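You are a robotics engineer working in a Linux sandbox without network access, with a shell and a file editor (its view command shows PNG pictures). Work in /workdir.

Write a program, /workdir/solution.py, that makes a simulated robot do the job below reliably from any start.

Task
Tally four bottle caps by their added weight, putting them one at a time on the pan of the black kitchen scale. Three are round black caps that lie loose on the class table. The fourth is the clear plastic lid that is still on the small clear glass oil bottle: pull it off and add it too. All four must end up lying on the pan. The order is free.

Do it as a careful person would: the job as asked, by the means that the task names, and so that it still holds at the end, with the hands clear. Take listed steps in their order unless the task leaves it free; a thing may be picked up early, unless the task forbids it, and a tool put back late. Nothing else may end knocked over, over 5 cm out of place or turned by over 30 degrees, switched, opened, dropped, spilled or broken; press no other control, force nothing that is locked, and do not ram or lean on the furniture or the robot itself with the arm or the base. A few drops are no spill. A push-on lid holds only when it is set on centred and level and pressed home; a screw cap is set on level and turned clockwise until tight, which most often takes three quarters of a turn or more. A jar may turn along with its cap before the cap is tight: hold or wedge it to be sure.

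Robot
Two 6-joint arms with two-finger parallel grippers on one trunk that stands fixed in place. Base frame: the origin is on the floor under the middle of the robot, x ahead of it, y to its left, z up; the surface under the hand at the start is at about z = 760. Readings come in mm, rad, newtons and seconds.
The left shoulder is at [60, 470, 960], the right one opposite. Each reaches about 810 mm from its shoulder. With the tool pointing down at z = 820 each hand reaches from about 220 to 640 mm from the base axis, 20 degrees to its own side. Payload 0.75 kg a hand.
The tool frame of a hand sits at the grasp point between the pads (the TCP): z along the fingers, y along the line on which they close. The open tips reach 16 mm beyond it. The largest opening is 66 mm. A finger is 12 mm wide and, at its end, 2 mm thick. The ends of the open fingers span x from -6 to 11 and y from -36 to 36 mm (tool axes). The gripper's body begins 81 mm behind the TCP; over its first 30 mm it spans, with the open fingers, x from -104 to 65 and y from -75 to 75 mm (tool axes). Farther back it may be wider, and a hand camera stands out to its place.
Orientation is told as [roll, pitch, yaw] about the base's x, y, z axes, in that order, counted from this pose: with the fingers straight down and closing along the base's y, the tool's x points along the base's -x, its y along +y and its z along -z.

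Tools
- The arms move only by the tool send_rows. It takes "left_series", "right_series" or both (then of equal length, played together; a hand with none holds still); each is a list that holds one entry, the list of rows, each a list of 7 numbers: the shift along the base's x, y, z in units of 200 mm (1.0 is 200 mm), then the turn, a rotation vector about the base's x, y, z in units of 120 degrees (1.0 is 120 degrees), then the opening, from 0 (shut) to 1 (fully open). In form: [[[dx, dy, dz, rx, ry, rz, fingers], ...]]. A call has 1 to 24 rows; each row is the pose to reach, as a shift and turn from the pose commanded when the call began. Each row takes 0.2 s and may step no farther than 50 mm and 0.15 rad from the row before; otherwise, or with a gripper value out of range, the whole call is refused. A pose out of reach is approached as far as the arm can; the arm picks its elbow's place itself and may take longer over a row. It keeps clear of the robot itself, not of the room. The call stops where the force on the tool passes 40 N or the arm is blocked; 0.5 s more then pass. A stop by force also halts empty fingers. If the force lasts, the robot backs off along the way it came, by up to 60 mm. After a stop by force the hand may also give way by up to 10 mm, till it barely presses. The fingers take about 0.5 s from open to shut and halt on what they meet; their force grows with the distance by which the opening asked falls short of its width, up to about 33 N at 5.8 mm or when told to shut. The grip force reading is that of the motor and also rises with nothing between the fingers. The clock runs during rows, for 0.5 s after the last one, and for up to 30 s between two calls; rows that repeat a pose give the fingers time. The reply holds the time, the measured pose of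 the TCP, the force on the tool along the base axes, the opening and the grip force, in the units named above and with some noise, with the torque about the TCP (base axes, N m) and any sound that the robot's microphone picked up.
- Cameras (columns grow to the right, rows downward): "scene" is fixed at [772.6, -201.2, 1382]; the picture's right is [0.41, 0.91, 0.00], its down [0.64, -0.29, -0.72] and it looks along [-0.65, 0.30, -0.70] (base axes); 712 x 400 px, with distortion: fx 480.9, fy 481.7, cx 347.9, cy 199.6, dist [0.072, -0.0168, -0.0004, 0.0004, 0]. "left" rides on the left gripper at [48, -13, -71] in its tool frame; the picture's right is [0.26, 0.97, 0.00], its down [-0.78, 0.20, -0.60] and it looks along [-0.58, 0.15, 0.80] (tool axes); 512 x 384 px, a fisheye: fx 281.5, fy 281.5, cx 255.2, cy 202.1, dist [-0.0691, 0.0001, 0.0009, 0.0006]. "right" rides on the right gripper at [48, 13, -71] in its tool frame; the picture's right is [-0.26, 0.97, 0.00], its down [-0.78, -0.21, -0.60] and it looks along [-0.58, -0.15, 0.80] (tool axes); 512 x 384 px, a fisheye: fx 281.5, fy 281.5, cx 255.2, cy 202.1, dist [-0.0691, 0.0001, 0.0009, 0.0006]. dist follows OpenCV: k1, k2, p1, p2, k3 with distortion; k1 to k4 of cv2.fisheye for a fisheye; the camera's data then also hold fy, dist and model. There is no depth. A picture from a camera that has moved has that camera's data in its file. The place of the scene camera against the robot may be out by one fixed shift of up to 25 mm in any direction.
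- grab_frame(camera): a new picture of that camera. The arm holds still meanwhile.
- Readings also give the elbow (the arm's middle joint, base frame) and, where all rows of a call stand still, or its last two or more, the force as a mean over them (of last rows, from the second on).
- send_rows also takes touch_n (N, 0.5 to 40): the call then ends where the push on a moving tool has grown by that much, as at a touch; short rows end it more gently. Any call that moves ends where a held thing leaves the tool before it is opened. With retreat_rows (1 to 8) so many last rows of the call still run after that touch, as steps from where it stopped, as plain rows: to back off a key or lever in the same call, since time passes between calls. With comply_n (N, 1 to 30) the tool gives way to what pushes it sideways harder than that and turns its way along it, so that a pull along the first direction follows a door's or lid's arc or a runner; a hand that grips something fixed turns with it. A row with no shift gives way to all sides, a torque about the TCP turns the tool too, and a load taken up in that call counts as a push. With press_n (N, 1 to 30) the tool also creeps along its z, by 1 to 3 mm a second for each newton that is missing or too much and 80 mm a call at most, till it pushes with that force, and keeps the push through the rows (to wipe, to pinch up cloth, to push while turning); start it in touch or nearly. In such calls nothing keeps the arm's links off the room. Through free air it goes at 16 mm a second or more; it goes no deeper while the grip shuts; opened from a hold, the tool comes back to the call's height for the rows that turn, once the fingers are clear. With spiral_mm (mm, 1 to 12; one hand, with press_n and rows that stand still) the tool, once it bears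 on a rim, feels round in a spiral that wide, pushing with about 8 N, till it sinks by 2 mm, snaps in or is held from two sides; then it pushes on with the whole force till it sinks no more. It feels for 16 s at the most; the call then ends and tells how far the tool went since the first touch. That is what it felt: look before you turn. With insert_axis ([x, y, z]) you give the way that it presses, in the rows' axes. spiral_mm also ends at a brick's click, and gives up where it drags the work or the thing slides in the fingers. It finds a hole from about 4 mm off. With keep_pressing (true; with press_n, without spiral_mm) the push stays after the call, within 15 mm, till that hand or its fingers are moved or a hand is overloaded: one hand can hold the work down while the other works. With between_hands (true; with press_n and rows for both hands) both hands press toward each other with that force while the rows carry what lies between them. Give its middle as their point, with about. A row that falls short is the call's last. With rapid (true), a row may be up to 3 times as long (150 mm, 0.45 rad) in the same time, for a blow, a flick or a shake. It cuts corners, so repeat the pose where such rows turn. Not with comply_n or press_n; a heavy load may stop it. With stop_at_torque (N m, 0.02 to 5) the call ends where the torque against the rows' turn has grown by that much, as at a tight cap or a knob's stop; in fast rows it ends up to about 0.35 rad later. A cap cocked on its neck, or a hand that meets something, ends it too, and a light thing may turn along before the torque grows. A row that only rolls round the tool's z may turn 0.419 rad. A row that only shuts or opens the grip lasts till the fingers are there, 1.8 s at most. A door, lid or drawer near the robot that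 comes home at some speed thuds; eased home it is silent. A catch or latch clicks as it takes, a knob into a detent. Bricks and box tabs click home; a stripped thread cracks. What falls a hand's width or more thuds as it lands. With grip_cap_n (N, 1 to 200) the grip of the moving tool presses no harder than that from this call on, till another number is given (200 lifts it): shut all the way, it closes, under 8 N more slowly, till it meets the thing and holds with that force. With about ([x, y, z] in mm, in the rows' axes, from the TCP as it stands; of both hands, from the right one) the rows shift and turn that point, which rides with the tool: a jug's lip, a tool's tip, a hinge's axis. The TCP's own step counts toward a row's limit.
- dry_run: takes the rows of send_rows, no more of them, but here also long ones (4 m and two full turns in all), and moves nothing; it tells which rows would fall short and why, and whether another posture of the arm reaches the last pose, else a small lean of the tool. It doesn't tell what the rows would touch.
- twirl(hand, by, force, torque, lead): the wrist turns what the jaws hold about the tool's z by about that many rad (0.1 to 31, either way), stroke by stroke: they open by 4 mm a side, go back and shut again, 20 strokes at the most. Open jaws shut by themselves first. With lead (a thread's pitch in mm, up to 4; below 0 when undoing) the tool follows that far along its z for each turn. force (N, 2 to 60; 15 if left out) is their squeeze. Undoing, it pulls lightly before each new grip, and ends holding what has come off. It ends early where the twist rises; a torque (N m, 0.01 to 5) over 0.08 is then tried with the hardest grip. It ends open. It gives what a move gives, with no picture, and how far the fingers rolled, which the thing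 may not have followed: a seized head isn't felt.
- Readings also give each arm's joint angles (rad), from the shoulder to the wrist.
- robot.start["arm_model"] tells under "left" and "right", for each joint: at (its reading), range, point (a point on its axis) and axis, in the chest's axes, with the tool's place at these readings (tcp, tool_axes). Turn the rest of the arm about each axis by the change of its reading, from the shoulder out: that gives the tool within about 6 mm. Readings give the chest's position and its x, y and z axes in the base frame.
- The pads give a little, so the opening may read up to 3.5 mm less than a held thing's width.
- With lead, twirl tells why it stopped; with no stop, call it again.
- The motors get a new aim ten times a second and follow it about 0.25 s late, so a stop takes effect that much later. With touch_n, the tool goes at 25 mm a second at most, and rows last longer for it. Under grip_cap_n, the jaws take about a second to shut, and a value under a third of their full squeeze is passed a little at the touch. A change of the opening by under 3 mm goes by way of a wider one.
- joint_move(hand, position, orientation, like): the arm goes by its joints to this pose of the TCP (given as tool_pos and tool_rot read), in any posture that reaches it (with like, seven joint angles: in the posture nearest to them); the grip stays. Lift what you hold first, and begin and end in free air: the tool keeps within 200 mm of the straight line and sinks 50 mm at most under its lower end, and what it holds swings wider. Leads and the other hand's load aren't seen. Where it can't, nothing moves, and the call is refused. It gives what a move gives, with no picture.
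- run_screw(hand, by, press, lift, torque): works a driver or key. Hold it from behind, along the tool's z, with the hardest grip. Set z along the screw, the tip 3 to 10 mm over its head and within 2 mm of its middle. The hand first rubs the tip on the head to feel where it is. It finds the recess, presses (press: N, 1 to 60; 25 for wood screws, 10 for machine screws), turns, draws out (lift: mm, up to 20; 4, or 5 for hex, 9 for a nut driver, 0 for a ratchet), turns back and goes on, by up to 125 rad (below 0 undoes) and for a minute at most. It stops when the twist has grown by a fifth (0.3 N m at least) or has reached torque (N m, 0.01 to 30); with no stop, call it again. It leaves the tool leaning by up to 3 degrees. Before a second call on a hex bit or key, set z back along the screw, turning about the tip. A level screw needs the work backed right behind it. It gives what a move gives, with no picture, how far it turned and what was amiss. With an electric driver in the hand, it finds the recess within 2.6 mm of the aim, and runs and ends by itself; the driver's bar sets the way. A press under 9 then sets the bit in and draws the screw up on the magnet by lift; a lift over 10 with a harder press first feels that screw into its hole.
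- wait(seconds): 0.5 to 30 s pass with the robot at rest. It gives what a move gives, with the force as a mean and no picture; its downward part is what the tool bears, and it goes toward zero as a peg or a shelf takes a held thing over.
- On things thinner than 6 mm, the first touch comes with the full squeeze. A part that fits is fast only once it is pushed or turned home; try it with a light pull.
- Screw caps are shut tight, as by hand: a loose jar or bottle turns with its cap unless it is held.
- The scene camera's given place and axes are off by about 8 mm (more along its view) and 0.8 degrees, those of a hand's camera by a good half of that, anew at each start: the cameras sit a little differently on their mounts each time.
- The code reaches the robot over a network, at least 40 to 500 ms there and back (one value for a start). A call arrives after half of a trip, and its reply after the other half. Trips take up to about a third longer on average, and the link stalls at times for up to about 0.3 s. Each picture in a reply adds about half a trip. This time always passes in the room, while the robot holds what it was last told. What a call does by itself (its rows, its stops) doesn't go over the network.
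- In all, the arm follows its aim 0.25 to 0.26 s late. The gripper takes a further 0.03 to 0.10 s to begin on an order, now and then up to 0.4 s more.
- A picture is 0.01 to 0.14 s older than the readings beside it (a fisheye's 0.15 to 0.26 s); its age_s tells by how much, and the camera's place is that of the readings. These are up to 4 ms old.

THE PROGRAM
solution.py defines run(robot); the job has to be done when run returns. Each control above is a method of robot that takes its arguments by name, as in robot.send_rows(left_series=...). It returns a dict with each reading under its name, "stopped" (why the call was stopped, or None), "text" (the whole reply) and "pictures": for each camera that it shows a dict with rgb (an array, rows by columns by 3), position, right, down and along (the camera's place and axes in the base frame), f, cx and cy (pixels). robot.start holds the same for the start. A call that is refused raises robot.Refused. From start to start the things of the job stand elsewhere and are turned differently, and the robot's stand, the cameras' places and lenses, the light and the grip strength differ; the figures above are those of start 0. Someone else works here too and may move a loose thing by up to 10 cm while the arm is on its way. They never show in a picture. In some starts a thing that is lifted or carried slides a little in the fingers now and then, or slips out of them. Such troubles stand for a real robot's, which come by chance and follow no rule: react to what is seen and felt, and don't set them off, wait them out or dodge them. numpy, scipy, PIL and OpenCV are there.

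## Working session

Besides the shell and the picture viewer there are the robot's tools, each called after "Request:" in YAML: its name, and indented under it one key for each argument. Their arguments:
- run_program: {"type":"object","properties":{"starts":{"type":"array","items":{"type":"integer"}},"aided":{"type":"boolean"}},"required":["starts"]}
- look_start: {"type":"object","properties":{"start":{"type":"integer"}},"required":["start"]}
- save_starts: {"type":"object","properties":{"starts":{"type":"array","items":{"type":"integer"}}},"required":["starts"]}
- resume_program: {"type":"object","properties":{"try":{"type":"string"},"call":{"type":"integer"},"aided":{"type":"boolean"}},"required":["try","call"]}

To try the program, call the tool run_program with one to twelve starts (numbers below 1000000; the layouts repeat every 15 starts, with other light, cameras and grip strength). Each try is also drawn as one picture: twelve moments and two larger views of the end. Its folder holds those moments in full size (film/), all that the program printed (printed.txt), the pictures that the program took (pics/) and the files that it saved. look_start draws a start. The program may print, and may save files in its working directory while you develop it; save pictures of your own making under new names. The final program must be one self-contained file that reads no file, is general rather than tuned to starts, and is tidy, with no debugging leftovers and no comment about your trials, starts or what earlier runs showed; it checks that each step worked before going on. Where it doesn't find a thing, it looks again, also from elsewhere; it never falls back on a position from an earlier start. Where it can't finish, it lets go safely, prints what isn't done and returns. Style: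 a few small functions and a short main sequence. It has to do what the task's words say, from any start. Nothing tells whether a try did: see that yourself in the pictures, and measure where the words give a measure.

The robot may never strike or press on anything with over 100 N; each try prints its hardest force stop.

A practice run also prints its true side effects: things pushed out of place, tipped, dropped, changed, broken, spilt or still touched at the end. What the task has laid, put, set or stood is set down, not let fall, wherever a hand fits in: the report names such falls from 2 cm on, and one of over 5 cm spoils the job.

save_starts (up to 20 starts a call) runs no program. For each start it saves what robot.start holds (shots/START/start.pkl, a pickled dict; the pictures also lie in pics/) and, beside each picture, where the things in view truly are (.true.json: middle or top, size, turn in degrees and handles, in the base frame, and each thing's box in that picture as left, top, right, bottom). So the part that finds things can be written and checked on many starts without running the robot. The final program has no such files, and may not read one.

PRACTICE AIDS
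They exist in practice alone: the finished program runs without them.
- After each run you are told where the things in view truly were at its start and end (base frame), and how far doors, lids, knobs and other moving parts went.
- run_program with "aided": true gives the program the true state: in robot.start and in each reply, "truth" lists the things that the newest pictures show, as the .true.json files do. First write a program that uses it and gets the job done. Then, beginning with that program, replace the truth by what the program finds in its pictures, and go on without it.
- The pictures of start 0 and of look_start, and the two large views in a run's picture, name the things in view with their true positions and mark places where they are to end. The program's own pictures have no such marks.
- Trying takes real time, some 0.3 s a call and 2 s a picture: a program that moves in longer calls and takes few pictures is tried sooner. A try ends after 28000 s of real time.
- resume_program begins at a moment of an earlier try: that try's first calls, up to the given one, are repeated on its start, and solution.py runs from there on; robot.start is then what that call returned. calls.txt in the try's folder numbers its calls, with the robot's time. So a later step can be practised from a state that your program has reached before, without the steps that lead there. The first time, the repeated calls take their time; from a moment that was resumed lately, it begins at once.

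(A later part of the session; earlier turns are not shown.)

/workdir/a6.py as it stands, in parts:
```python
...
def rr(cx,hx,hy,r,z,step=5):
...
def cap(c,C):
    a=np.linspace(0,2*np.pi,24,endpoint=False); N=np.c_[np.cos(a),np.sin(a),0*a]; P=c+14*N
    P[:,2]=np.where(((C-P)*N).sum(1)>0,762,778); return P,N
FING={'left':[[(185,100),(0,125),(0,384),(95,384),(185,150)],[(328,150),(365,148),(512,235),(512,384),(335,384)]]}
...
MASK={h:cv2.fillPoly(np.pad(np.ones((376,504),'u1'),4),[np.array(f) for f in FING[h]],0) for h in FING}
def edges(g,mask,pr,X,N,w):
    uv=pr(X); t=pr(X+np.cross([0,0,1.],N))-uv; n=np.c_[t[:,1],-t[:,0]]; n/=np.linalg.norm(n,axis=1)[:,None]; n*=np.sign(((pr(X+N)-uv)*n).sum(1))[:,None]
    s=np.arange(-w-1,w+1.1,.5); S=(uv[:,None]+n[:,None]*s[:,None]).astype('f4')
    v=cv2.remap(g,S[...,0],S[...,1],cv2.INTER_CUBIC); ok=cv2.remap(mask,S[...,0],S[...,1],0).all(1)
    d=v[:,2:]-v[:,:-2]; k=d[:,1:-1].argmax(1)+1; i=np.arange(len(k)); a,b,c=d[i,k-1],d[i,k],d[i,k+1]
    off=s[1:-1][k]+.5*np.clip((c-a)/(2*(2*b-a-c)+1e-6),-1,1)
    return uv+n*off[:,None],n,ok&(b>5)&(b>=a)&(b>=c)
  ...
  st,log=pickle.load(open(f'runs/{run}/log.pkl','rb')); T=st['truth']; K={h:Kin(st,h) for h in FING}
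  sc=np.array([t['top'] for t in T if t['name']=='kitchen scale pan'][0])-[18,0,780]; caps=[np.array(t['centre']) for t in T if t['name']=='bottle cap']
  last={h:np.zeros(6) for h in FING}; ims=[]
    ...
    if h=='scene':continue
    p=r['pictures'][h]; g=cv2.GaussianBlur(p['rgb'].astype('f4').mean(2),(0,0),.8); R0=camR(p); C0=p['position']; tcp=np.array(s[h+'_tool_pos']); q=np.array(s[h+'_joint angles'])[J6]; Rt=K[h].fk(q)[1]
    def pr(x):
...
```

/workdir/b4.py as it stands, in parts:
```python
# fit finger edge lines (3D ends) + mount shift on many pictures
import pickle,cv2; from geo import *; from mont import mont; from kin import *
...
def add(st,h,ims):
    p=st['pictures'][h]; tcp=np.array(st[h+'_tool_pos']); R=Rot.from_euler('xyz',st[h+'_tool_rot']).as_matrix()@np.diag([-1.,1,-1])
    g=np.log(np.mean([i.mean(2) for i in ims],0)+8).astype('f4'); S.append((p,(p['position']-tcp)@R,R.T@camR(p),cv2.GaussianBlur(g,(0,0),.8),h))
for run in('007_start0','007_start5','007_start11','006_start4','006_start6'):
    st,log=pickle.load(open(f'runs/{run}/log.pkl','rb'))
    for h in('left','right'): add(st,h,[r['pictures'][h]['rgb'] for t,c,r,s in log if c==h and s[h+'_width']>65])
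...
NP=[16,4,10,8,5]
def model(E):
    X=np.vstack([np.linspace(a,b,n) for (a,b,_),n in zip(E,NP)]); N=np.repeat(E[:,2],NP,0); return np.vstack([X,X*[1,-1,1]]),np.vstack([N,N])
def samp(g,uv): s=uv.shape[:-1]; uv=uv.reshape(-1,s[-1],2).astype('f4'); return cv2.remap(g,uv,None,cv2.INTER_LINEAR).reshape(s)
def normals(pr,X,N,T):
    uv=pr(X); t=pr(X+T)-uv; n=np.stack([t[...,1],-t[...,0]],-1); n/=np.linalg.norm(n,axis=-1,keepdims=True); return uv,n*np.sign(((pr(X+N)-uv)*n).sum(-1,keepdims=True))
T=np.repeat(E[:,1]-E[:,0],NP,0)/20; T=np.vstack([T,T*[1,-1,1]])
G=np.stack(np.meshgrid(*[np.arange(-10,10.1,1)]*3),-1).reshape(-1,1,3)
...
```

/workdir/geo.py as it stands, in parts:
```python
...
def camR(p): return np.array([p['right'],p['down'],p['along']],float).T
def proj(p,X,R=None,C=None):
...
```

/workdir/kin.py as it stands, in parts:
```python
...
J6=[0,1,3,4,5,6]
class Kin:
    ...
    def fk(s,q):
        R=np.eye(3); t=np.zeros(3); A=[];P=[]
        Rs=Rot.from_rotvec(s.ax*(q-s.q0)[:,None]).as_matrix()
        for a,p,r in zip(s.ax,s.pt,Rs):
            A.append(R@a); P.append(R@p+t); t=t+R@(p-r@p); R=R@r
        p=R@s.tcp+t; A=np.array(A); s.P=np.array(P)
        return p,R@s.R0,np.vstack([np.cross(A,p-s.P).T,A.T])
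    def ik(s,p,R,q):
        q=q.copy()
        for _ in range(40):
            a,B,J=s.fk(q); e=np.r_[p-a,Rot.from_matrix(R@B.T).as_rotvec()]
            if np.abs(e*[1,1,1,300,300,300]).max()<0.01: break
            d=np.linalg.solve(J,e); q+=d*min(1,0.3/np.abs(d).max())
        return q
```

```bash
cd /workdir
cat > b5.py <<'E'
# per-view fits with finger-calibrated mount, then test of the joint-offset model
import pickle,cv2,sys; from geo import *; from mont import mont; from kin import *
np.set_printoptions(precision=1,suppress=True,linewidth=170)
src=open('a6.py').read(); exec(src[src.index('def rr'):src.index('out=[]')])
PAD=np.array([[(-1.7,33.4,13.2),(-16.3,37.5,-25.5),(-1,0,0)],[(1,33,15.3),(8,33,15.3),(0,0,1)],[(9.1,37.1,13.3),(13.8,46.5,-9.3),(1,0,0)],[(1.5,35.4,-4.7),(-4.7,37.1,-21.7),(-1,0,0)],[(2.9,35.7,-4.4),(4.5,36.6,-13),(1,0,0)]]); NP=[16,4,10,8,5]
s4=open('b4.py').read(); exec(s4[s4.index('def model'):s4.index('T=np.repeat')])
def mount(p,C,R,g):
    X,N=model(PAD); T=np.repeat(PAD[:,1]-PAD[:,0],NP,0)/20; T=np.vstack([T,T*[1,-1,1]]); m=np.zeros(3)
    for sp,k in(((9,9,20),19),((1.5,1.5,3),13)):
        G=m+np.stack(np.meshgrid(*[np.linspace(-a,a,k) for a in sp]),-1).reshape(-1,1,3)@R.T
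        uv,n=normals(lambda X:proj(p,X,R,C),X-G,N,T); w=2.5 if k==19 else 1; c=np.tanh((samp(g,uv+w*n)-samp(g,uv-w*n))/.3).mean(1); m=G[c.argmax(),0]
    return m
ALL=[]
for run in sys.argv[1:]:
  st,log=pickle.load(open(f'runs/{run}/log.pkl','rb')); T=st['truth']
  sc=np.array([t['top'] for t in T if t['name']=='kitchen scale pan'][0])-[18,0,780]; caps=[np.array(t['centre']) for t in T if t['name']=='bottle cap']
  for h in FING:
    K=Kin(st,h); V=[]; L=[(r['pictures'][h],s) for t,c,r,s in log if c==h and s[h+'_width']>65]
    for p,s in L:
        tcp=np.array(s[h+'_tool_pos']); Rt=Rot.from_euler('xyz',s[h+'_tool_rot']).as_matrix()@np.diag([-1.,1,-1])
        V.append(dict(p=p,q=K.ik(tcp,Rt,np.array(s[h+'_joint angles'])[J6]),C=(p['position']-tcp)@Rt,R=Rt.T@camR(p),tcp=tcp,Rt=Rt,g=cv2.GaussianBlur(p['rgb'].astype('f4').mean(2),(0,0),.8)))
    m=mount(p,V[0]['C'],V[0]['R'],np.log(np.mean([v['g'] for v in V],0)+8))
    A,AN=rr(0,110,85,22,779); B,BN=rr(-86,13,31,2,780,3)
    def pr(v,x,e=np.zeros(6)):
        t,R,_=K.fk(v['q']+np.radians(x[:6])); t=t+x[6:9]+e[3:]; R=R@Rot.from_rotvec(e[:3],degrees=True).as_matrix()
        return lambda X:proj(v['p'],X,R@v['R']@Rot.from_rotvec(x[9:12],degrees=True).as_matrix(),t+R@(v['C']+m))
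    x=np.zeros(12); PR=np.array([1,1,1,3,3,3,4,4,4,.4,.4,.4])
    for i,v in enumerate(V):
        C0=v['p']['position']; parts=[(A+sc,AN),(B+sc,-BN)]+[cap(c,C0) for c in caps]
        X=np.vstack([a for a,b in parts]); N=np.vstack([b for a,b in parts]); keep=np.ones(len(X),bool); keep[:len(A)]=((C0-A-sc)*AN).sum(1)<10; e=np.zeros(6)
        for w in(22,16,10,6,4,3,3)[2*(i>0):]:
            tg,n,ok=edges(v['g'],MASK[h],pr(v,x,e),X,N,w); ok&=keep
            f=least_squares(lambda e:np.r_[((pr(v,x,e)(X[ok])-tg[ok])*n[ok]).sum(1),e/[2,2,2,5,5,5]],e,loss='cauchy',f_scale=w/6); e=f.x
        v['o']=(X[ok],tg[ok],n[ok]); sd=np.sqrt(np.diag(np.linalg.inv(f.jac.T@f.jac)))
        g=least_squares(lambda x:np.concatenate([((pr(u,x)(u['o'][0])-u['o'][1])*u['o'][2]).sum(1) for u in V[:i+1]]+[2*x/PR]),x,loss='soft_l1',f_scale=1); x=g.x
        print(run[4:],h[0],np.degrees(L[i][1][h+'_tool_rot']).round(),'pred err rot',e[:3],'t',e[3:],ok.sum(),'%.2f'%np.median(abs(f.fun)),'sd %.1f'%sd[3:].max(),'glob %.2f'%np.median(abs(g.fun)))
    print('   ',m,x); ALL.append((run,h,m,x,[{k:v[k] for k in('q','C','R','o')} for v in V]))
pickle.dump(ALL,open('cal2.pkl','wb'))
E
time python3 b5.py 007_start0 007_start5
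```

```text
start0 l [ 0.  0. -0.] pred err rot [-0.7 -1.9  0.2] t [ 2.6 -1.3 -0.5] 159 0.19 sd 1.7 glob 0.23
start0 l [ -1.  11. -50.] pred err rot [-0.7 -0.8 -0.1] t [-3.3 -0.8 -0.4] 124 0.38 sd 2.1 glob 0.32
start0 l [  1. -13. -20.] pred err rot [-0.5  0.2 -0. ] t [ 0.1 -1.6  0.4] 161 0.26 sd 0.8 glob 0.33
start0 l [  0. -18. -40.] pred err rot [-0.8 -0.2  0.2] t [-1.5 -1.1 -0.3] 95 0.32 sd 0.5 glob 0.39
start0 l [  0.  -4. -30.] pred err rot [ 0.2 -0.3  0.1] t [ 0.7  1.  -0.6] 142 0.38 sd 1.7 glob 0.37
start0 l [ -1. -24. -75.] pred err rot [ 0.4 -0.5 -0.2] t [2.3 2.8 1.2] 143 0.26 sd 1.4 glob 0.42
start0 l [ -2. -43. -74.] pred err rot [0.8 0.4 0.3] t [1.6 0.3 0.9] 140 0.41 sd 1.4 glob 0.46
start0 l [ -1. -39. -75.] pred err rot [ 2.   2.4 -0.6] t [ 4.5 -0.1  0.6] 94 0.22 sd 0.9 glob 0.59
start0 l [ -1. -19. -60.] pred err rot [-0.4 -0.2  0. ] t [-1.6  0.1  0.2] 145 0.23 sd 2.2 glob 0.55
start0 l [ -0. -20. -50.] pred err rot [ 0.2 -0.4 -0.2] t [ 1.  -0.8  0.6] 104 0.25 sd 0.4 glob 0.56
start0 l [ 0. 10. 10.] pred err rot [0.2 0.3 0. ] t [0.9 1.1 0.5] 191 0.32 sd 1.3 glob 0.54
start0 l [  0.   1. -30.] pred err rot [ 0.  0. -0.] t [0. 0. 0.] 2 0.00 sd 5.0 glob 0.54
    [-3.6  1.2 -2.8] [ 0.6  0.4  0.1 -2.  -0.9  0.4 -0.9 -2.3  3.9 -0.3  0.3  0.2]
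start0 r [-0.  0.  0.] pred err rot [-0.3 -0.9 -1.5] t [2.4 2.9 2.1] 216 0.25 sd 1.4 glob 0.39
start0 r [ 1. 11. 50.] pred err rot [ 0.6 -0.2 -0.1] t [-2.9  1.2 -0.6] 136 0.25 sd 2.6 glob 0.36
start0 r [ -1. -13.  21.] pred err rot [-0.8  2.7  0.1] t [6.1 0.7 0.5] 175 0.45 sd 1.1 glob 0.47
start0 r [  1. -20.  40.] pred err rot [ 1.6 -1.2 -0.6] t [-4.4  1.  -0.5] 130 0.41 sd 0.6 glob 0.52
start0 r [ 0. -5. 30.] pred err rot [ 0.1 -0.2 -0. ] t [-0.3  0.   0.4] 168 0.34 sd 1.4 glob 0.53
start0 r [  1. -24.  75.] pred err rot [ 0.4 -0.3 -0.1] t [-0.5 -0.5  0.4] 155 0.29 sd 1.3 glob 0.49
start0 r [  1. -45.  75.] pred err rot [-0.4 -0.2 -0.1] t [ 1.5 -1.3  0.3] 140 0.20 sd 1.0 glob 0.45
start0 r [  1. -39.  75.] pred err rot [-1.1 -0.1 -0. ] t [ 2.5 -2.1  0.9] 105 0.39 sd 0.6 glob 0.47
start0 r [  1. -19.  60.] pred err rot [-0.5  0.   0.1] t [ 1.6 -0.6  0.7] 150 0.29 sd 1.5 glob 0.45
start0 r [  1. -19.  50.] pred err rot [-0.7 -0.2  0.2] t [ 1.1 -0.2 -0.4] 139 0.37 sd 0.3 glob 0.48
start0 r [ -0.  10. -10.] pred err rot [0.2 0.4 0.1] t [ 1.6 -0.3  0.8] 231 0.27 sd 1.2 glob 0.47
start0 r [ 1.  1. 30.] pred err rot [-0.2  2.2  0.5] t [-2.1 -1.6 21.6] 36 0.13 sd 15.7 glob 0.47
    [ 3.7  3.8 -4.9] [ 0.3  0.   0.2 -0.7 -1.  -1.2 -1.5  0.9  2.  -0.2  0.2  0. ]
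start5 l [0. 1. 0.] pred err rot [ 3.5  5.4 -3.9] t [-0.   3.7  5.7] 200 0.25 sd 1.4 glob 0.29
start5 l [ -0.  11. -50.] pred err rot [-0.6 -0.7 -0.2] t [-1.9 -0.4 -1.6] 127 0.37 sd 2.3 glob 0.38
start5 l [  1. -13. -20.] pred err rot [ 1.8  3.4 -0.1] t [ 9.   2.2 -1.9] 169 0.58 sd 0.8 glob 0.52
start5 l [  0. -18. -40.] pred err rot [-1.2 -0.   0.5] t [-3.9 -1.9  1.5] 127 0.37 sd 0.8 glob 0.53
start5 l [  0.  -4. -30.] pred err rot [ 0.5 -0.4  0.3] t [ 0.9  1.1 -0.7] 143 0.32 sd 1.6 glob 0.53
start5 l [ -1. -24. -75.] pred err rot [ 0.6 -0.5  0. ] t [ 3.   3.5 -0. ] 149 0.30 sd 1.7 glob 0.55
start5 l [ -1. -43. -74.] pred err rot [0.5 0.1 0.4] t [ 1.2 -0.6  0.5] 98 0.25 sd 3.2 glob 0.55
start5 l [ -1. -39. -74.] pred err rot [1.  0.1 0.2] t [ 2.4 -0.2 -0.4] 83 0.17 sd 1.0 glob 0.54
start5 l [ -0. -19. -60.] pred err rot [ 0.1 -0.3 -0.2] t [ 0.1  0.1 -0.5] 137 0.19 sd 2.1 glob 0.53
start5 l [ -0. -19. -50.] pred err rot [ 0.2  0.1 -0.2] t [ 1.1  0.6 -0.4] 85 0.13 sd 0.3 glob 0.54
start5 l [ 0. 10. 10.] pred err rot [0.3 0.6 0.3] t [1.8 2.  0.2] 207 0.30 sd 1.3 glob 0.51
start5 l [ -0.   1. -30.] pred err rot [-0.2 -0.6 -2.3] t [0.5 0.2 0.2] 4 0.24 sd 5.2 glob 0.52
    [-7.  -2.3  5.8] [-1.6 -0.3  0.2  5.7  0.2  0.8  3.3  3.1  2.1 -0.   0.8 -0.9]
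start5 r [-1.  0.  0.] pred err rot [-3.8  2.  -1. ] t [-1.7  1.1  3.8] 237 0.28 sd 1.4 glob 0.35
start5 r [ 0. 10. 50.] pred err rot [ 0.5 -0.6  0.1] t [-4.5  0.7 -1.7] 131 0.27 sd 1.9 glob 0.41
start5 r [ -1. -13.  20.] pred err rot [-1.2  3.1  0.1] t [ 7.8 -0.8  0. ] 181 0.50 sd 1.0 glob 0.56
start5 r [  0. -20.  40.] pred err rot [ 1.2 -0.8 -0.6] t [-1.7  0.9 -0. ] 144 0.42 sd 0.6 glob 0.62
start5 r [ 0. -5. 30.] pred err rot [ 0.3 -0.2  0. ] t [-0.7  0.7  0.8] 169 0.38 sd 1.5 glob 0.57
start5 r [  1. -24.  75.] pred err rot [ 0.1 -0.1 -0.1] t [-0.  -1.8 -0.8] 160 0.33 sd 1.5 glob 0.55
start5 r [  1. -45.  75.] pred err rot [-0.2 -0.5 -0.6] t [1.7 0.4 0.4] 121 0.14 sd 1.3 glob 0.59
start5 r [  1. -39.  75.] pred err rot [-1.2 -0.  -0.3] t [ 3.2 -1.1  0.4] 103 0.39 sd 0.7 glob 0.59
start5 r [  1. -19.  60.] pred err rot [-0.6 -0.2  0.1] t [ 2.1 -1.   0.2] 131 0.27 sd 1.3 glob 0.56
start5 r [  0. -20.  50.] pred err rot [-0.7 -0.5  0.2] t [ 1.5 -0.9  0.5] 125 0.34 sd 0.3 glob 0.61
start5 r [ -1.  10. -10.] pred err rot [0.1 0.3 0.1] t [1.2 0.  0.5] 233 0.30 sd 1.1 glob 0.56
start5 r [ 0.  1. 30.] pred err rot [ 0.1  0.2 -0.4] t [-0.6 -2.4  7.8] 46 0.18 sd 10.6 glob 0.55
    [0.7 3.  3.9] [-1.1 -0.3  0.2  3.7 -1.3 -3.4 -2.4 -3.7  1.1 -0.2  0.1  0.8]
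real	0m6.541s
user	0m10.095s
sys	0m0.228s
```

```bash
cd /workdir && python3 b5.py 007_start0 007_start5 007_start11 >/dev/null; cat > b6.py <<'E'
import pickle,cv2,sys; from geo import *; from kin import *
np.set_printoptions(precision=2,suppress=True,linewidth=170)
ALL=pickle.load(open('cal2.pkl','rb'))
for run,h,m,x0,V in ALL:
    st=pickle.load(open(f'runs/{run}/log.pkl','rb'))[0]; K=Kin(st,h); p0=st['pictures'][h]; V=V[:11]
    sc=np.array([t['top'] for t in st['truth'] if t['name']=='kitchen scale pan'][0])-[18,0,780]
    def one(v,x,e=np.zeros(6)):
        X,tg,n=v['o']; X=X.copy(); L=X-sc; body=X[:,2]==779; disp=X[:,2]==780
        X[body]+=L[body]*[x[16]/110,x[17]/85,0]+[0,0,x[18]]; X[disp]+=[x[19],0,0]+(L[disp]+[86,0,0])*[x[20]/13,x[21]/31,0]
        t,R,J=K.fk(v['q']); com=t-120*R[:,2]; tau=(J[3:].T*np.cross(com-K.P,[0,0,-1])).sum(1)/[400,400,400,80,80,80]
        t,R,_=K.fk(v['q']+np.radians(x[:6]+x[23:29]*tau)); t=t+x[6:9]+e[3:]; R=R@Rot.from_rotvec(e[:3],degrees=True).as_matrix()
        p=dict(p0,f=p0['f']+x[12],fy=p0['f']+x[12],cx=p0['cx']+x[13],cy=p0['cy']+x[14],dist=p0['dist']+[x[15]/100,0,0,0])
        return ((proj(p,X,R@v['R']@Rot.from_rotvec(x[9:12],degrees=True).as_matrix(),t+R@(v['C']+m))-tg)*n).sum(1)+x[22]
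    PR=np.array([1,1,1,3,3,3,4,4,4,.4,.4,.4, 5,5,5,2, 2,2,2,2,2,2,1]+[1]*6)
    for name,idx in[('base',range(12)),('lens',range(16)),('dims',[*range(12),*range(16,23)]),('l+d',range(23)),('all',range(29))]:
        idx=list(idx)
        def full(y): x=np.zeros(29); x[idx]=y; return x
        f=least_squares(lambda y:np.concatenate([one(v,full(y)) for v in V]+[y/PR[idx]]),np.r_[x0,np.zeros(17)][idx],loss='cauchy',f_scale=.7,max_nfev=15)
        print(run[4:],h,name,'%.3f'%np.median(abs(f.fun)),f.x[12:] if name in('l+d','dims') else f.x[23:])
E
time python3 b6.py
```

```text
start0 left base 0.500 []
start0 left lens 0.478 []
start0 left dims 0.271 [ 0.33  0.37 -0.4   0.07 -1.28 -1.26 -0.62]
start0 left l+d 0.259 [-0.26  2.06 -0.17  0.14  0.33  0.37 -0.43  0.05 -1.26 -1.24 -0.6 ]
start0 left all 0.244 [-0.   -0.08  0.09 -0.34 -0.19 -0.01]
start0 right base 0.418 []
start0 right lens 0.419 []
start0 right dims 0.194 [ 0.46  0.23 -0.16 -0.08 -1.28 -1.4  -0.6 ]
start0 right l+d 0.195 [ 0.66 -0.35 -0.74 -0.11  0.37  0.24 -0.13  0.02 -1.32 -1.39 -0.63]
start0 right all 0.191 [ 0.   -0.14  0.34  0.   -0.08 -0.01]
start5 left base 0.471 []
start5 left lens 0.464 []
start5 left dims 0.233 [ 0.4  -0.01  0.05 -0.06 -1.25 -1.26 -0.56]
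start5 left l+d 0.219 [ 0.75  0.86 -0.92 -0.23  0.28  0.02  0.11  0.06 -1.27 -1.24 -0.59]
start5 left all 0.204 [ 0.   -0.33  0.03 -0.08  0.08  0.  ]
start5 right base 0.498 []
start5 right lens 0.499 []
start5 right dims 0.294 [ 0.59  0.2  -0.21 -0.11 -1.27 -1.35 -0.68]
start5 right l+d 0.297 [ 0.51  0.57 -0.2   0.01  0.5   0.18 -0.12 -0.05 -1.31 -1.36 -0.71]
start5 right all 0.313 [-0.   -0.52  1.1   0.11  0.17 -0.01]
start11 left base 0.509 []
start11 left lens 0.482 []
start11 left dims 0.251 [ 0.4   0.03  0.15 -0.02 -1.36 -1.46 -0.64]
start11 left l+d 0.241 [ 0.7   2.48 -0.86 -0.14  0.24  0.1   0.06  0.08 -1.37 -1.41 -0.65]
start11 left all 0.229 [ 0.    0.1  -0.18 -0.2  -0.25  0.01]
start11 right base 0.440 []
start11 right lens 0.440 []
start11 right dims 0.248 [ 0.56  0.14 -0.1  -0.22 -1.27 -1.31 -0.72]
start11 right l+d 0.238 [ 1.1   0.28 -1.54 -0.15  0.35  0.16 -0.   -0.04 -1.35 -1.31 -0.78]
start11 right all 0.226 [-0.    0.04  0.53 -0.06 -0.07 -0.  ]
real	0m17.005s
user	0m32.793s
sys	0m0.101s
```

```bash
cd /workdir
sed -i 's/rr(0,110,85,22,779); B,BN=rr(-86,13,31,2,780,3)/rr(0,110.3,85.1,22,779); B,BN=rr(-86,11.7,29.7,2,780,3)/; s/X,N,w); ok&=keep/X,N,w); ok\&=keep; tg=tg+.6*n/' b5.py; python3 b5.py 007_start5 007_start11 | cut -c1-120 | sed 's/pred err//'
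```

```text
start5 l [0. 1. 0.]  rot [ 3.4  4.9 -3.9] t [-1.7  2.9  4.1] 195 0.10 sd 1.1 glob 0.11
start5 l [ -0.  11. -50.]  rot [-0.2 -0.4 -0.2] t [-0.2 -0.5 -0.7] 125 0.17 sd 1.4 glob 0.17
start5 l [  1. -13. -20.]  rot [0.1 0.1 0.1] t [ 0.6 -0.1  0.2] 173 0.13 sd 0.5 glob 0.16
start5 l [  0. -18. -40.]  rot [-0.1  0.4  0.2] t [-0.2 -0.8  0.4] 121 0.24 sd 0.7 glob 0.19
start5 l [  0.  -4. -30.]  rot [ 0.4 -0.3  0.2] t [ 0.5  0.8 -1.5] 139 0.10 sd 1.0 glob 0.21
start5 l [ -1. -24. -75.]  rot [-0.  -0.2  0. ] t [0.5 1.6 0.4] 147 0.12 sd 1.2 glob 0.21
start5 l [ -1. -43. -74.]  rot [-0.   0.1  0.2] t [-0.1  0.2  0.9] 96 0.19 sd 2.2 glob 0.22
start5 l [ -1. -39. -74.]  rot [-0.4 -1.7 -0.9] t [-3.2 -1.1 -4.5] 74 0.21 sd 1.2 glob 0.23
start5 l [ -0. -19. -60.]  rot [-0.  -0.3 -0.1] t [-0.2  0.1 -0.6] 133 0.15 sd 1.5 glob 0.24
start5 l [ -0. -19. -50.]  rot [0.3 0.1 0.1] t [ 0.6  1.  -0. ] 84 0.23 sd 0.4 glob 0.26
start5 l [ 0. 10. 10.]  rot [0.3 0.3 0.4] t [ 0.5  1.7 -0.5] 203 0.11 sd 1.1 glob 0.25
start5 l [ -0.   1. -30.]  rot [-0.2 -0.8 -2. ] t [0.5 0.2 0.3] 2 0.07 sd 5.3 glob 0.25
    [-7.  -2.3  5.8] [-1.6 -0.3  0.2  5.7  0.1  1.3  3.3  3.5  1.6 -0.   0.5 -0.5]
start5 r [-1.  0.  0.]  rot [-3.7  1.6 -1.1] t [-3.1  1.8  2.3] 234 0.14 sd 1.0 glob 0.17
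start5 r [ 0. 10. 50.]  rot [-0.4 -0.1  0.1] t [-0.9  0.3 -0.5] 130 0.15 sd 1.4 glob 0.18
start5 r [ -1. -13.  20.]  rot [-0.2  2.9 -0.1] t [5.9 1.2 0.8] 178 0.31 sd 1.0 glob 0.28
start5 r [  0. -20.  40.]  rot [ 1.  -0.8 -0.3] t [-1.4  0.3  0.1] 144 0.24 sd 0.5 glob 0.27
start5 r [ 0. -5. 30.]  rot [ 0.2 -0.5 -0. ] t [-1.4 -0.  -0.5] 166 0.14 sd 1.0 glob 0.25
start5 r [  1. -24.  75.]  rot [ 0.4  0.  -0.1] t [-1.4 -1.4 -0.5] 156 0.12 sd 0.8 glob 0.32
start5 r [  1. -45.  75.]  rot [ 0.1 -0.4 -0.6] t [0.4 0.1 0.7] 122 0.11 sd 1.0 glob 0.36
start5 r [  1. -39.  75.]  rot [ 0.2 -0.2 -0.1] t [0.2 0.4 0.4] 102 0.22 sd 0.5 glob 0.40
start5 r [  1. -19.  60.]  rot [ 0.1 -0.3 -0. ] t [-0.3 -0.3 -0.2] 128 0.19 sd 0.9 glob 0.37
start5 r [  0. -20.  50.]  rot [-0.1 -0.2 -0.1] t [ 0.3 -0.4  1.3] 124 0.27 sd 0.2 glob 0.41
start5 r [ -1.  10. -10.]  rot [-0.1 -0.2  0. ] t [-0.4 -0.2 -0.5] 229 0.11 sd 0.9 glob 0.35
start5 r [ 0.  1. 30.]  rot [-0.  -0.2 -0.1] t [0.2 0.4 1.6] 47 0.12 sd 6.0 glob 0.34
    [0.7 3.  3.9] [-1.1 -0.1  0.2  3.7 -1.4 -2.6 -2.2 -3.6  1.9 -0.2  0.4  0.1]
start11 l [0. 0. 0.]  rot [ 0.9  5.1 -2.4] t [1.7 8.9 2.8] 194 0.12 sd 1.2 glob 0.13
start11 l [ -0.  11. -50.]  rot [-0.4 -0.3 -0.1] t [-0.5 -1.2 -0.7] 113 0.19 sd 1.5 glob 0.19
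start11 l [  1. -13. -21.]  rot [ 0.2  0.2 -0.1] t [ 0.4 -0.4  0.4] 180 0.11 sd 0.5 glob 0.16
start11 l [  0. -18. -40.]  rot [-0.2  0.4  0.1] t [-0.6 -0.7  1. ] 104 0.25 sd 0.8 glob 0.21
start11 l [  0.  -4. -30.]  rot [ 0.3 -0.3  0.3] t [-0.   0.9 -0.9] 134 0.14 sd 1.2 glob 0.21
start11 l [ -1. -24. -75.]  rot [-0.  -0.5 -0.3] t [0.7 1.8 0.7] 134 0.13 sd 1.3 glob 0.23
start11 l [ -2. -44. -74.]  rot [-0.1  0.1 -0.1] t [0.3 1.3 0.5] 111 0.16 sd 1.3 glob 0.24
start11 l [ -1. -39. -75.]  rot [ 0.5  0.4 -1.8] t [ 1.   2.  -2.8] 81 0.44 sd 0.8 glob 0.31
start11 l [ -1. -19. -60.]  rot [-0.2 -0.5  0. ] t [-1.1 -0.1 -0.3] 133 0.16 sd 1.2 glob 0.32
start11 l [ -1. -20. -50.]  rot [0.2 0.  0. ] t [ 0.5 -0.3  0.2] 89 0.14 sd 0.4 glob 0.33
start11 l [ 1. 10. 10.]  rot [0.4 0.3 0.3] t [ 1.2  1.3 -0.3] 201 0.12 sd 1.2 glob 0.32
start11 l [ -0.   1. -30.]  rot [ 0.1 -2.5 -0. ] t [ 0.2 -0.1  0.2] 7 0.14 sd 5.1 glob 0.32
    [-1.1  2.6  0.2] [-1.4  0.2  0.1  4.6  1.9  0.8  7.6  2.9  4.2 -0.2  0.2  0.1]
start11 r [-1.  0.  0.]  rot [-1.7  0.5  4.5] t [-0.7  1.1  1.5] 203 0.15 sd 1.1 glob 0.17
start11 r [ 0. 10. 50.]  rot [-0.3  0.2  0.2] t [-1.2  1.6 -0.4] 146 0.17 sd 1.4 glob 0.21
start11 r [ -1. -13.  20.]  rot [-0.3 -0.  -0.1] t [ 0.1 -0.3 -0. ] 176 0.16 sd 0.5 glob 0.21
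start11 r [  0. -20.  40.]  rot [ 0.2  0.2 -0.1] t [0.3 0.5 0.8] 153 0.26 sd 0.5 glob 0.24
start11 r [-0. -5. 30.]  rot [-0.  -0.3 -0. ] t [-0.7 -0.1 -1.3] 162 0.15 sd 1.1 glob 0.23
start11 r [  1. -24.  75.]  rot [ 0.5 -0.3 -0.1] t [-0.2 -0.9  0. ] 153 0.15 sd 0.9 glob 0.24
start11 r [  1. -45.  75.]  rot [ 0.   0.1 -0.3] t [ 0.6 -1.1  0.3] 121 0.13 sd 1.0 glob 0.25
start11 r [  1. -39.  75.]  rot [ 0.2 -0.2  0. ] t [-0.1  0.1 -0.1] 89 0.20 sd 0.6 glob 0.27
start11 r [  1. -18.  60.]  rot [-0.  -0.3 -0.1] t [-0.5 -0.5 -0.5] 130 0.13 sd 0.8 glob 0.25
start11 r [  1. -19.  50.]  rot [-0.2 -0.1 -0.2] t [ 0.7 -0.3 -0.1] 116 0.23 sd 0.2 glob 0.27
start11 r [ -1.  10. -10.]  rot [-0.3  0.1 -0. ] t [ 0.1 -1.1 -1.4] 216 0.13 sd 1.0 glob 0.27
start11 r [ 0.  1. 30.]  rot [-0.   0.1 -0.1] t [-0.5 -0.5  0.1] 21 0.07 sd 4.7 glob 0.27
    [ 3.  -3.9  5.7] [-0.4  0.2 -0.3  1.4 -0.2  4.  -0.8 -0.4  1.6 -0.4  0.4  0.2]
```

```bash
cd /workdir
python3 - <<'E'
import pickle,numpy as np
st=pickle.load(open('/workdir/shots/0/start.pkl','rb')); print(list(st)); 
for k,v in st['arm_model']['left'].items(): print(k,np.round(v,2).tolist() if not isinstance(v,str) else v)
print(np.round(st['arm_model']['right']['range'],2).tolist(), np.round(st['arm_model']['right']['axis'],2).tolist())
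E
cat a7.py; cut -c1-200 runs/006_start6/printed.txt | sed -n 20,62p
```

```text
['stopped', 'text', 'time', 'left_tool_pos', 'left_tool_rot', 'left_force', 'left_wrist_torque', 'left_width', 'left_grasp_force', 'left_joint angles', 'left_elbow', 'right_tool_pos', 'right_tool_rot', 'right_force', 'right_wrist_torque', 'right_width', 'right_grasp_force', 'right_joint angles', 'right_elbow', 'chest position', 'chest axes', 'pictures', 'arm_model']
at [0.89, 0.24, 0.0, 1.45, 0.0, 1.47, 0.89]
range [[-3.05, 3.05], [-1.82, 1.22], [0.0, 0.0], [0.03, 3.11], [-3.05, 3.05], [-1.83, 2.2], [-3.05, 3.05]]
point [[60.0, 470.0, -48.0], [60.0, 470.0, 0.0], [60.0, 470.0, 0.0], [140.2, 370.4, 277.8], [264.8, 215.6, 255.2], [327.1, 138.2, 243.9], [326.3, 139.0, 139.2]]
axis [[0.0, 0.0, -1.0], [0.78, 0.63, 0.0], [0.0, 0.0, 0.0], [0.78, 0.63, 0.0], [-0.62, 0.77, 0.11], [0.78, 0.63, -0.0], [0.01, -0.01, 1.0]]
import pickle; from kin import *; from base0 import DOWN
np.set_printoptions(precision=2,suppress=True,linewidth=170)
from scipy.optimize import least_squares
for s in(0,5,11):
    st,log=pickle.load(open(f'runs/007_start{s}/mv.pkl','rb'))
    for h in('left','right'):
        K=Kin(st,h); Q=[];QC=[];JJ=[];F=[];RC=[];mono=[];prev=(np.array(st[h+'_tool_pos']),DOWN)
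        for hh,cmd,r in log:
            if hh!=h: continue
            q=np.array(r[h+'_joint angles'])[J6]; q=K.ik(np.array(r[h+'_tool_pos']),K.fk(q)[1],q); p,R,J=K.fk(q); P=K.P.copy(); A=J[3:].T
            lev=lambda j,X:np.cross(A[j],X-P[j])[2]/1000
            F.append([lev(1,P[2]),lev(1,P[4]),lev(2,P[4]),lev(3,p),lev(4,p),lev(1,p)])
            qc=K.ik(*cmd,q); rv=Rot.from_matrix(cmd[1]@prev[1].T).as_rotvec()
            mono.append([K.ik(prev[0]+(cmd[0]-prev[0])*t,Rot.from_rotvec(rv*t).as_matrix()@prev[1],q)-qc for t in(.4,.6,.8,1)]); prev=cmd
            Q.append(q); QC.append(qc); JJ.append(J); RC.append(cmd[1]@DOWN)
        Q,QC,JJ,F,RC,mono=map(np.array,(Q,QC,JJ,F,RC,mono)); JI=np.linalg.inv(JJ)
        for use in([0,0,0,0,0,0],[1,1,1,1,1,0],[0,1,0,0,0,0]):
          def res(x):
            c=x[12:]*use; sag=np.zeros_like(Q); sag[:,1]=F[:,:2]@c[:2]+F[:,5]*c[5]; sag[:,2:5]=F[:,2:5]*c[2:5]
            qc=(QC+JI[:,:,:3]@x[:3]+np.einsum('nij,nj->ni',JI[:,:,3:],RC@x[3:6]/1e3)-sag/1e3)[1:]; pred=Q[:-1]
            for k in range(4): pred=np.clip(pred,qc+mono[1:,k]-x[6:12]/1e3,qc+mono[1:,k]+x[6:12]/1e3)
            return (np.einsum('nij,nj->ni',JJ[1:],Q[1:]-pred)*[1,1,1,200,200,200]).ravel()
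          r=least_squares(res,np.r_[np.zeros(6),3,17,8,2,4,2,np.zeros(6)],loss='soft_l1'); e=r.fun.reshape(-1,6)*[1,1,1,5,5,5]
          print(s,h,r.x[:6].round(1),r.x[6:12].round(1),(r.x[12:]*use).round(1),'res',e.std(0).round(1))
    []
   truth [('oil bottle', [433.0, 105.0, 807.0], 0), ('plastic lid', [433.0, 105.0, 851.0], 0)]
grip t 31.8 left [439.9, 109.2, 859.3] [   0.3  -39.9 -110.6] F [-4.3, 2.4, 1.3] w 45.5 30.0  
   truth [('oil bottle', [440.0, 100.0, 807.0], 0), ('plastic lid', [440.0, 100.0, 851.0], 0)]
 t 33.7 left [439.4, 109.6, 859.3] [   0.   -39.8 -110.4] F [-3.3, 1.3, -3.3] w 45.5 29.9  
 t 33.7 right [447.1, 96.8, 809.2] [  0.5 -55.3  75.3] F [-0.3, -4.3, -0.1] w 46.7 30.1  
    []
   truth [('oil bottle', [439.0, 101.0, 807.0], 0), ('plastic lid', [439.0, 101.0, 851.0], 1)]
 t 35.4 left [437.6, 111.4, 859.3] [  -1.1  -39.4 -110. ] F [-6.6, 2.3, -9.8] w 45.5 29.6  
 t 35.4 right [444.8, 98.7, 809.5] [  1.6 -55.3  74.2] F [-0.2, -1.8, 1.4] w 46.7 30.0  
    []
   truth [('oil bottle', [437.0, 103.0, 807.0], 1), ('plastic lid', [438.0, 103.0, 851.0], 1)]
 t 37.3 left [436.7, 112.7, 860.1] [  -1.7  -39.  -109.9] F [-4.1, 2.3, -13.6] w 45.5 29.9  
 t 37.3 right [443.3, 100.4, 810.3] [  2.3 -55.5  73.5] F [1.7, -0.9, 0.2] w 46.7 29.9  
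    []
   truth [('oil bottle', [435.0, 105.0, 808.0], 1), ('plastic lid', [436.0, 104.0, 852.0], 2)]
 t 39.0 left [438.2, 111.2, 875.8] [  -1.5  -39.3 -109.3] F [-3.6, 0.8, -8.5] w 45.5 30.1  
 t 39.0 right [440.8, 101.8, 810.4] [ -0.1 -55.5  76.6] F [1.2, 0.6, 0.7] w 46.7 30.4  
    ['heard: pop']
   truth [('oil bottle', [433.0, 106.0, 808.0], 0), ('plastic lid', [438.0, 102.0, 868.0], 1)]
 t 40.7 left [438.4, 110.3, 884.4] [  -1.6  -39.6 -109.1] F [-3.2, 0.9, -8.7] w 45.5 29.4  
 t 40.7 right [440.6, 101.7, 810.0] [ -0.2 -55.4  76.7] F [0.9, 0.2, -0.7] w 46.7 30.3  
    []
   truth [('oil bottle', [433.0, 106.0, 808.0], 0), ('plastic lid', [438.0, 101.0, 877.0], 1)]
 t 42.4 left [439.6, 110.0, 893.0] [  -1.6  -39.6 -109.1] F [-3.3, 1.4, -9.4] w 46.3 0.6  
 t 42.4 right [440.4, 101.7, 809.7] [ -0.1 -55.4  76.7] F [0.0, -0.5, -0.5] w 46.7 29.8  
    []
   truth [('oil bottle', [433.0, 106.0, 808.0], 0), ('plastic lid', [439.0, 101.0, 886.0], 1)]
   truth [('oil bottle', [433.0, 106.0, 808.0], 0), ('plastic lid', [439.0, 101.0, 886.0], 1)]
err [ 3.7 -0.9 10.5] t 44.5 left [456.5, 139.1, 915.9] [   1.5  -40.3 -111.2] F [11.8, -5.2, 1.1] w 45.4 30.1  
grip t 46.0 right [440.2, 101.5, 809.2] [ -0.1 -55.3  76.7] F [-3.9, -4.1, 0.7] w 65.6 0.2  
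   truth [('oil bottle', [433.0, 106.0, 807.0], 0), ('plastic lid', [456.0, 130.0, 908.0], 2)]
err [ 0.9  2.3 -2.6] t 49.3 right [423.0, 32.4, 857.3] [  0.6 -55.   75.9] F [8.0, 7.5, -5.2] w 65.6 0.2  
   truth [('oil bottle', [433.0, 106.0, 807.0], 0), ('plastic lid', [456.0, 130.0, 908.0], 2)]
err [ 0.3  1.5 16.1] t 54.2 right [300.3, -248.5, 996.1] [ -0.9 -10.7  30.8] F [0.3, 1.7, 1.0] w 65.6 0.1  
err [-1.2  2.3 -1.2] t 57.7 left [373.6, -42.9, 893.8] [   0.2  -39.4 -110. ] F [-6.2, 7.5, -2.2] w 45.4 29.6  
   truth [('oil bottle', [433.0, 106.0, 807.0], 0), ('plastic lid', [372.0, -53.0, 887.0], 1)]
err [-1.7  0.6 -0.1] t 61.3 left [373.1, -44.6, 798.0] [  -0.2  -39.8 -109.9] F [-7.8, 8.3, 0.9] w 45.2 29.3  
   truth [('oil bottle', [433.0, 106.0, 807.0], 0), ('plastic lid', [372.0, -56.0, 791.0], 2)]
grip t 62.8 left [373.2, -44.9, 798.6] [ 1.000e-01 -4.000e+01 -1.103e+02] F [-6.3, 6.0, 1.7] w 65.9 0.0  
    []
err [ 0.9 -0.5 -5.8] t 64.9 left [375.7, -45.7, 862.3] [  -0.3  -39.7 -109.7] F [0.4, -0.2, -2.9] w 65.9 0.1  
   truth [('oil bottle', [433.0, 106.0, 807.0], 0), ('plastic lid', [372.0, -57.0, 785.0], 0)]Traceback (most recent call last):
  File "<stdin>", line 3, in <module>
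    return _wrapfunc(a, 'round', decimals=decimals, out=out)
    return _wrapit(obj, method, *args, **kwds)
    result = getattr(arr, method)(*args, **kwds)
numpy._core._exceptions._UFuncOutputCastingError: Cannot cast ufunc 'multiply' output from dtype('float64') to dtype('bool') with casting rule 'same_kind'
```

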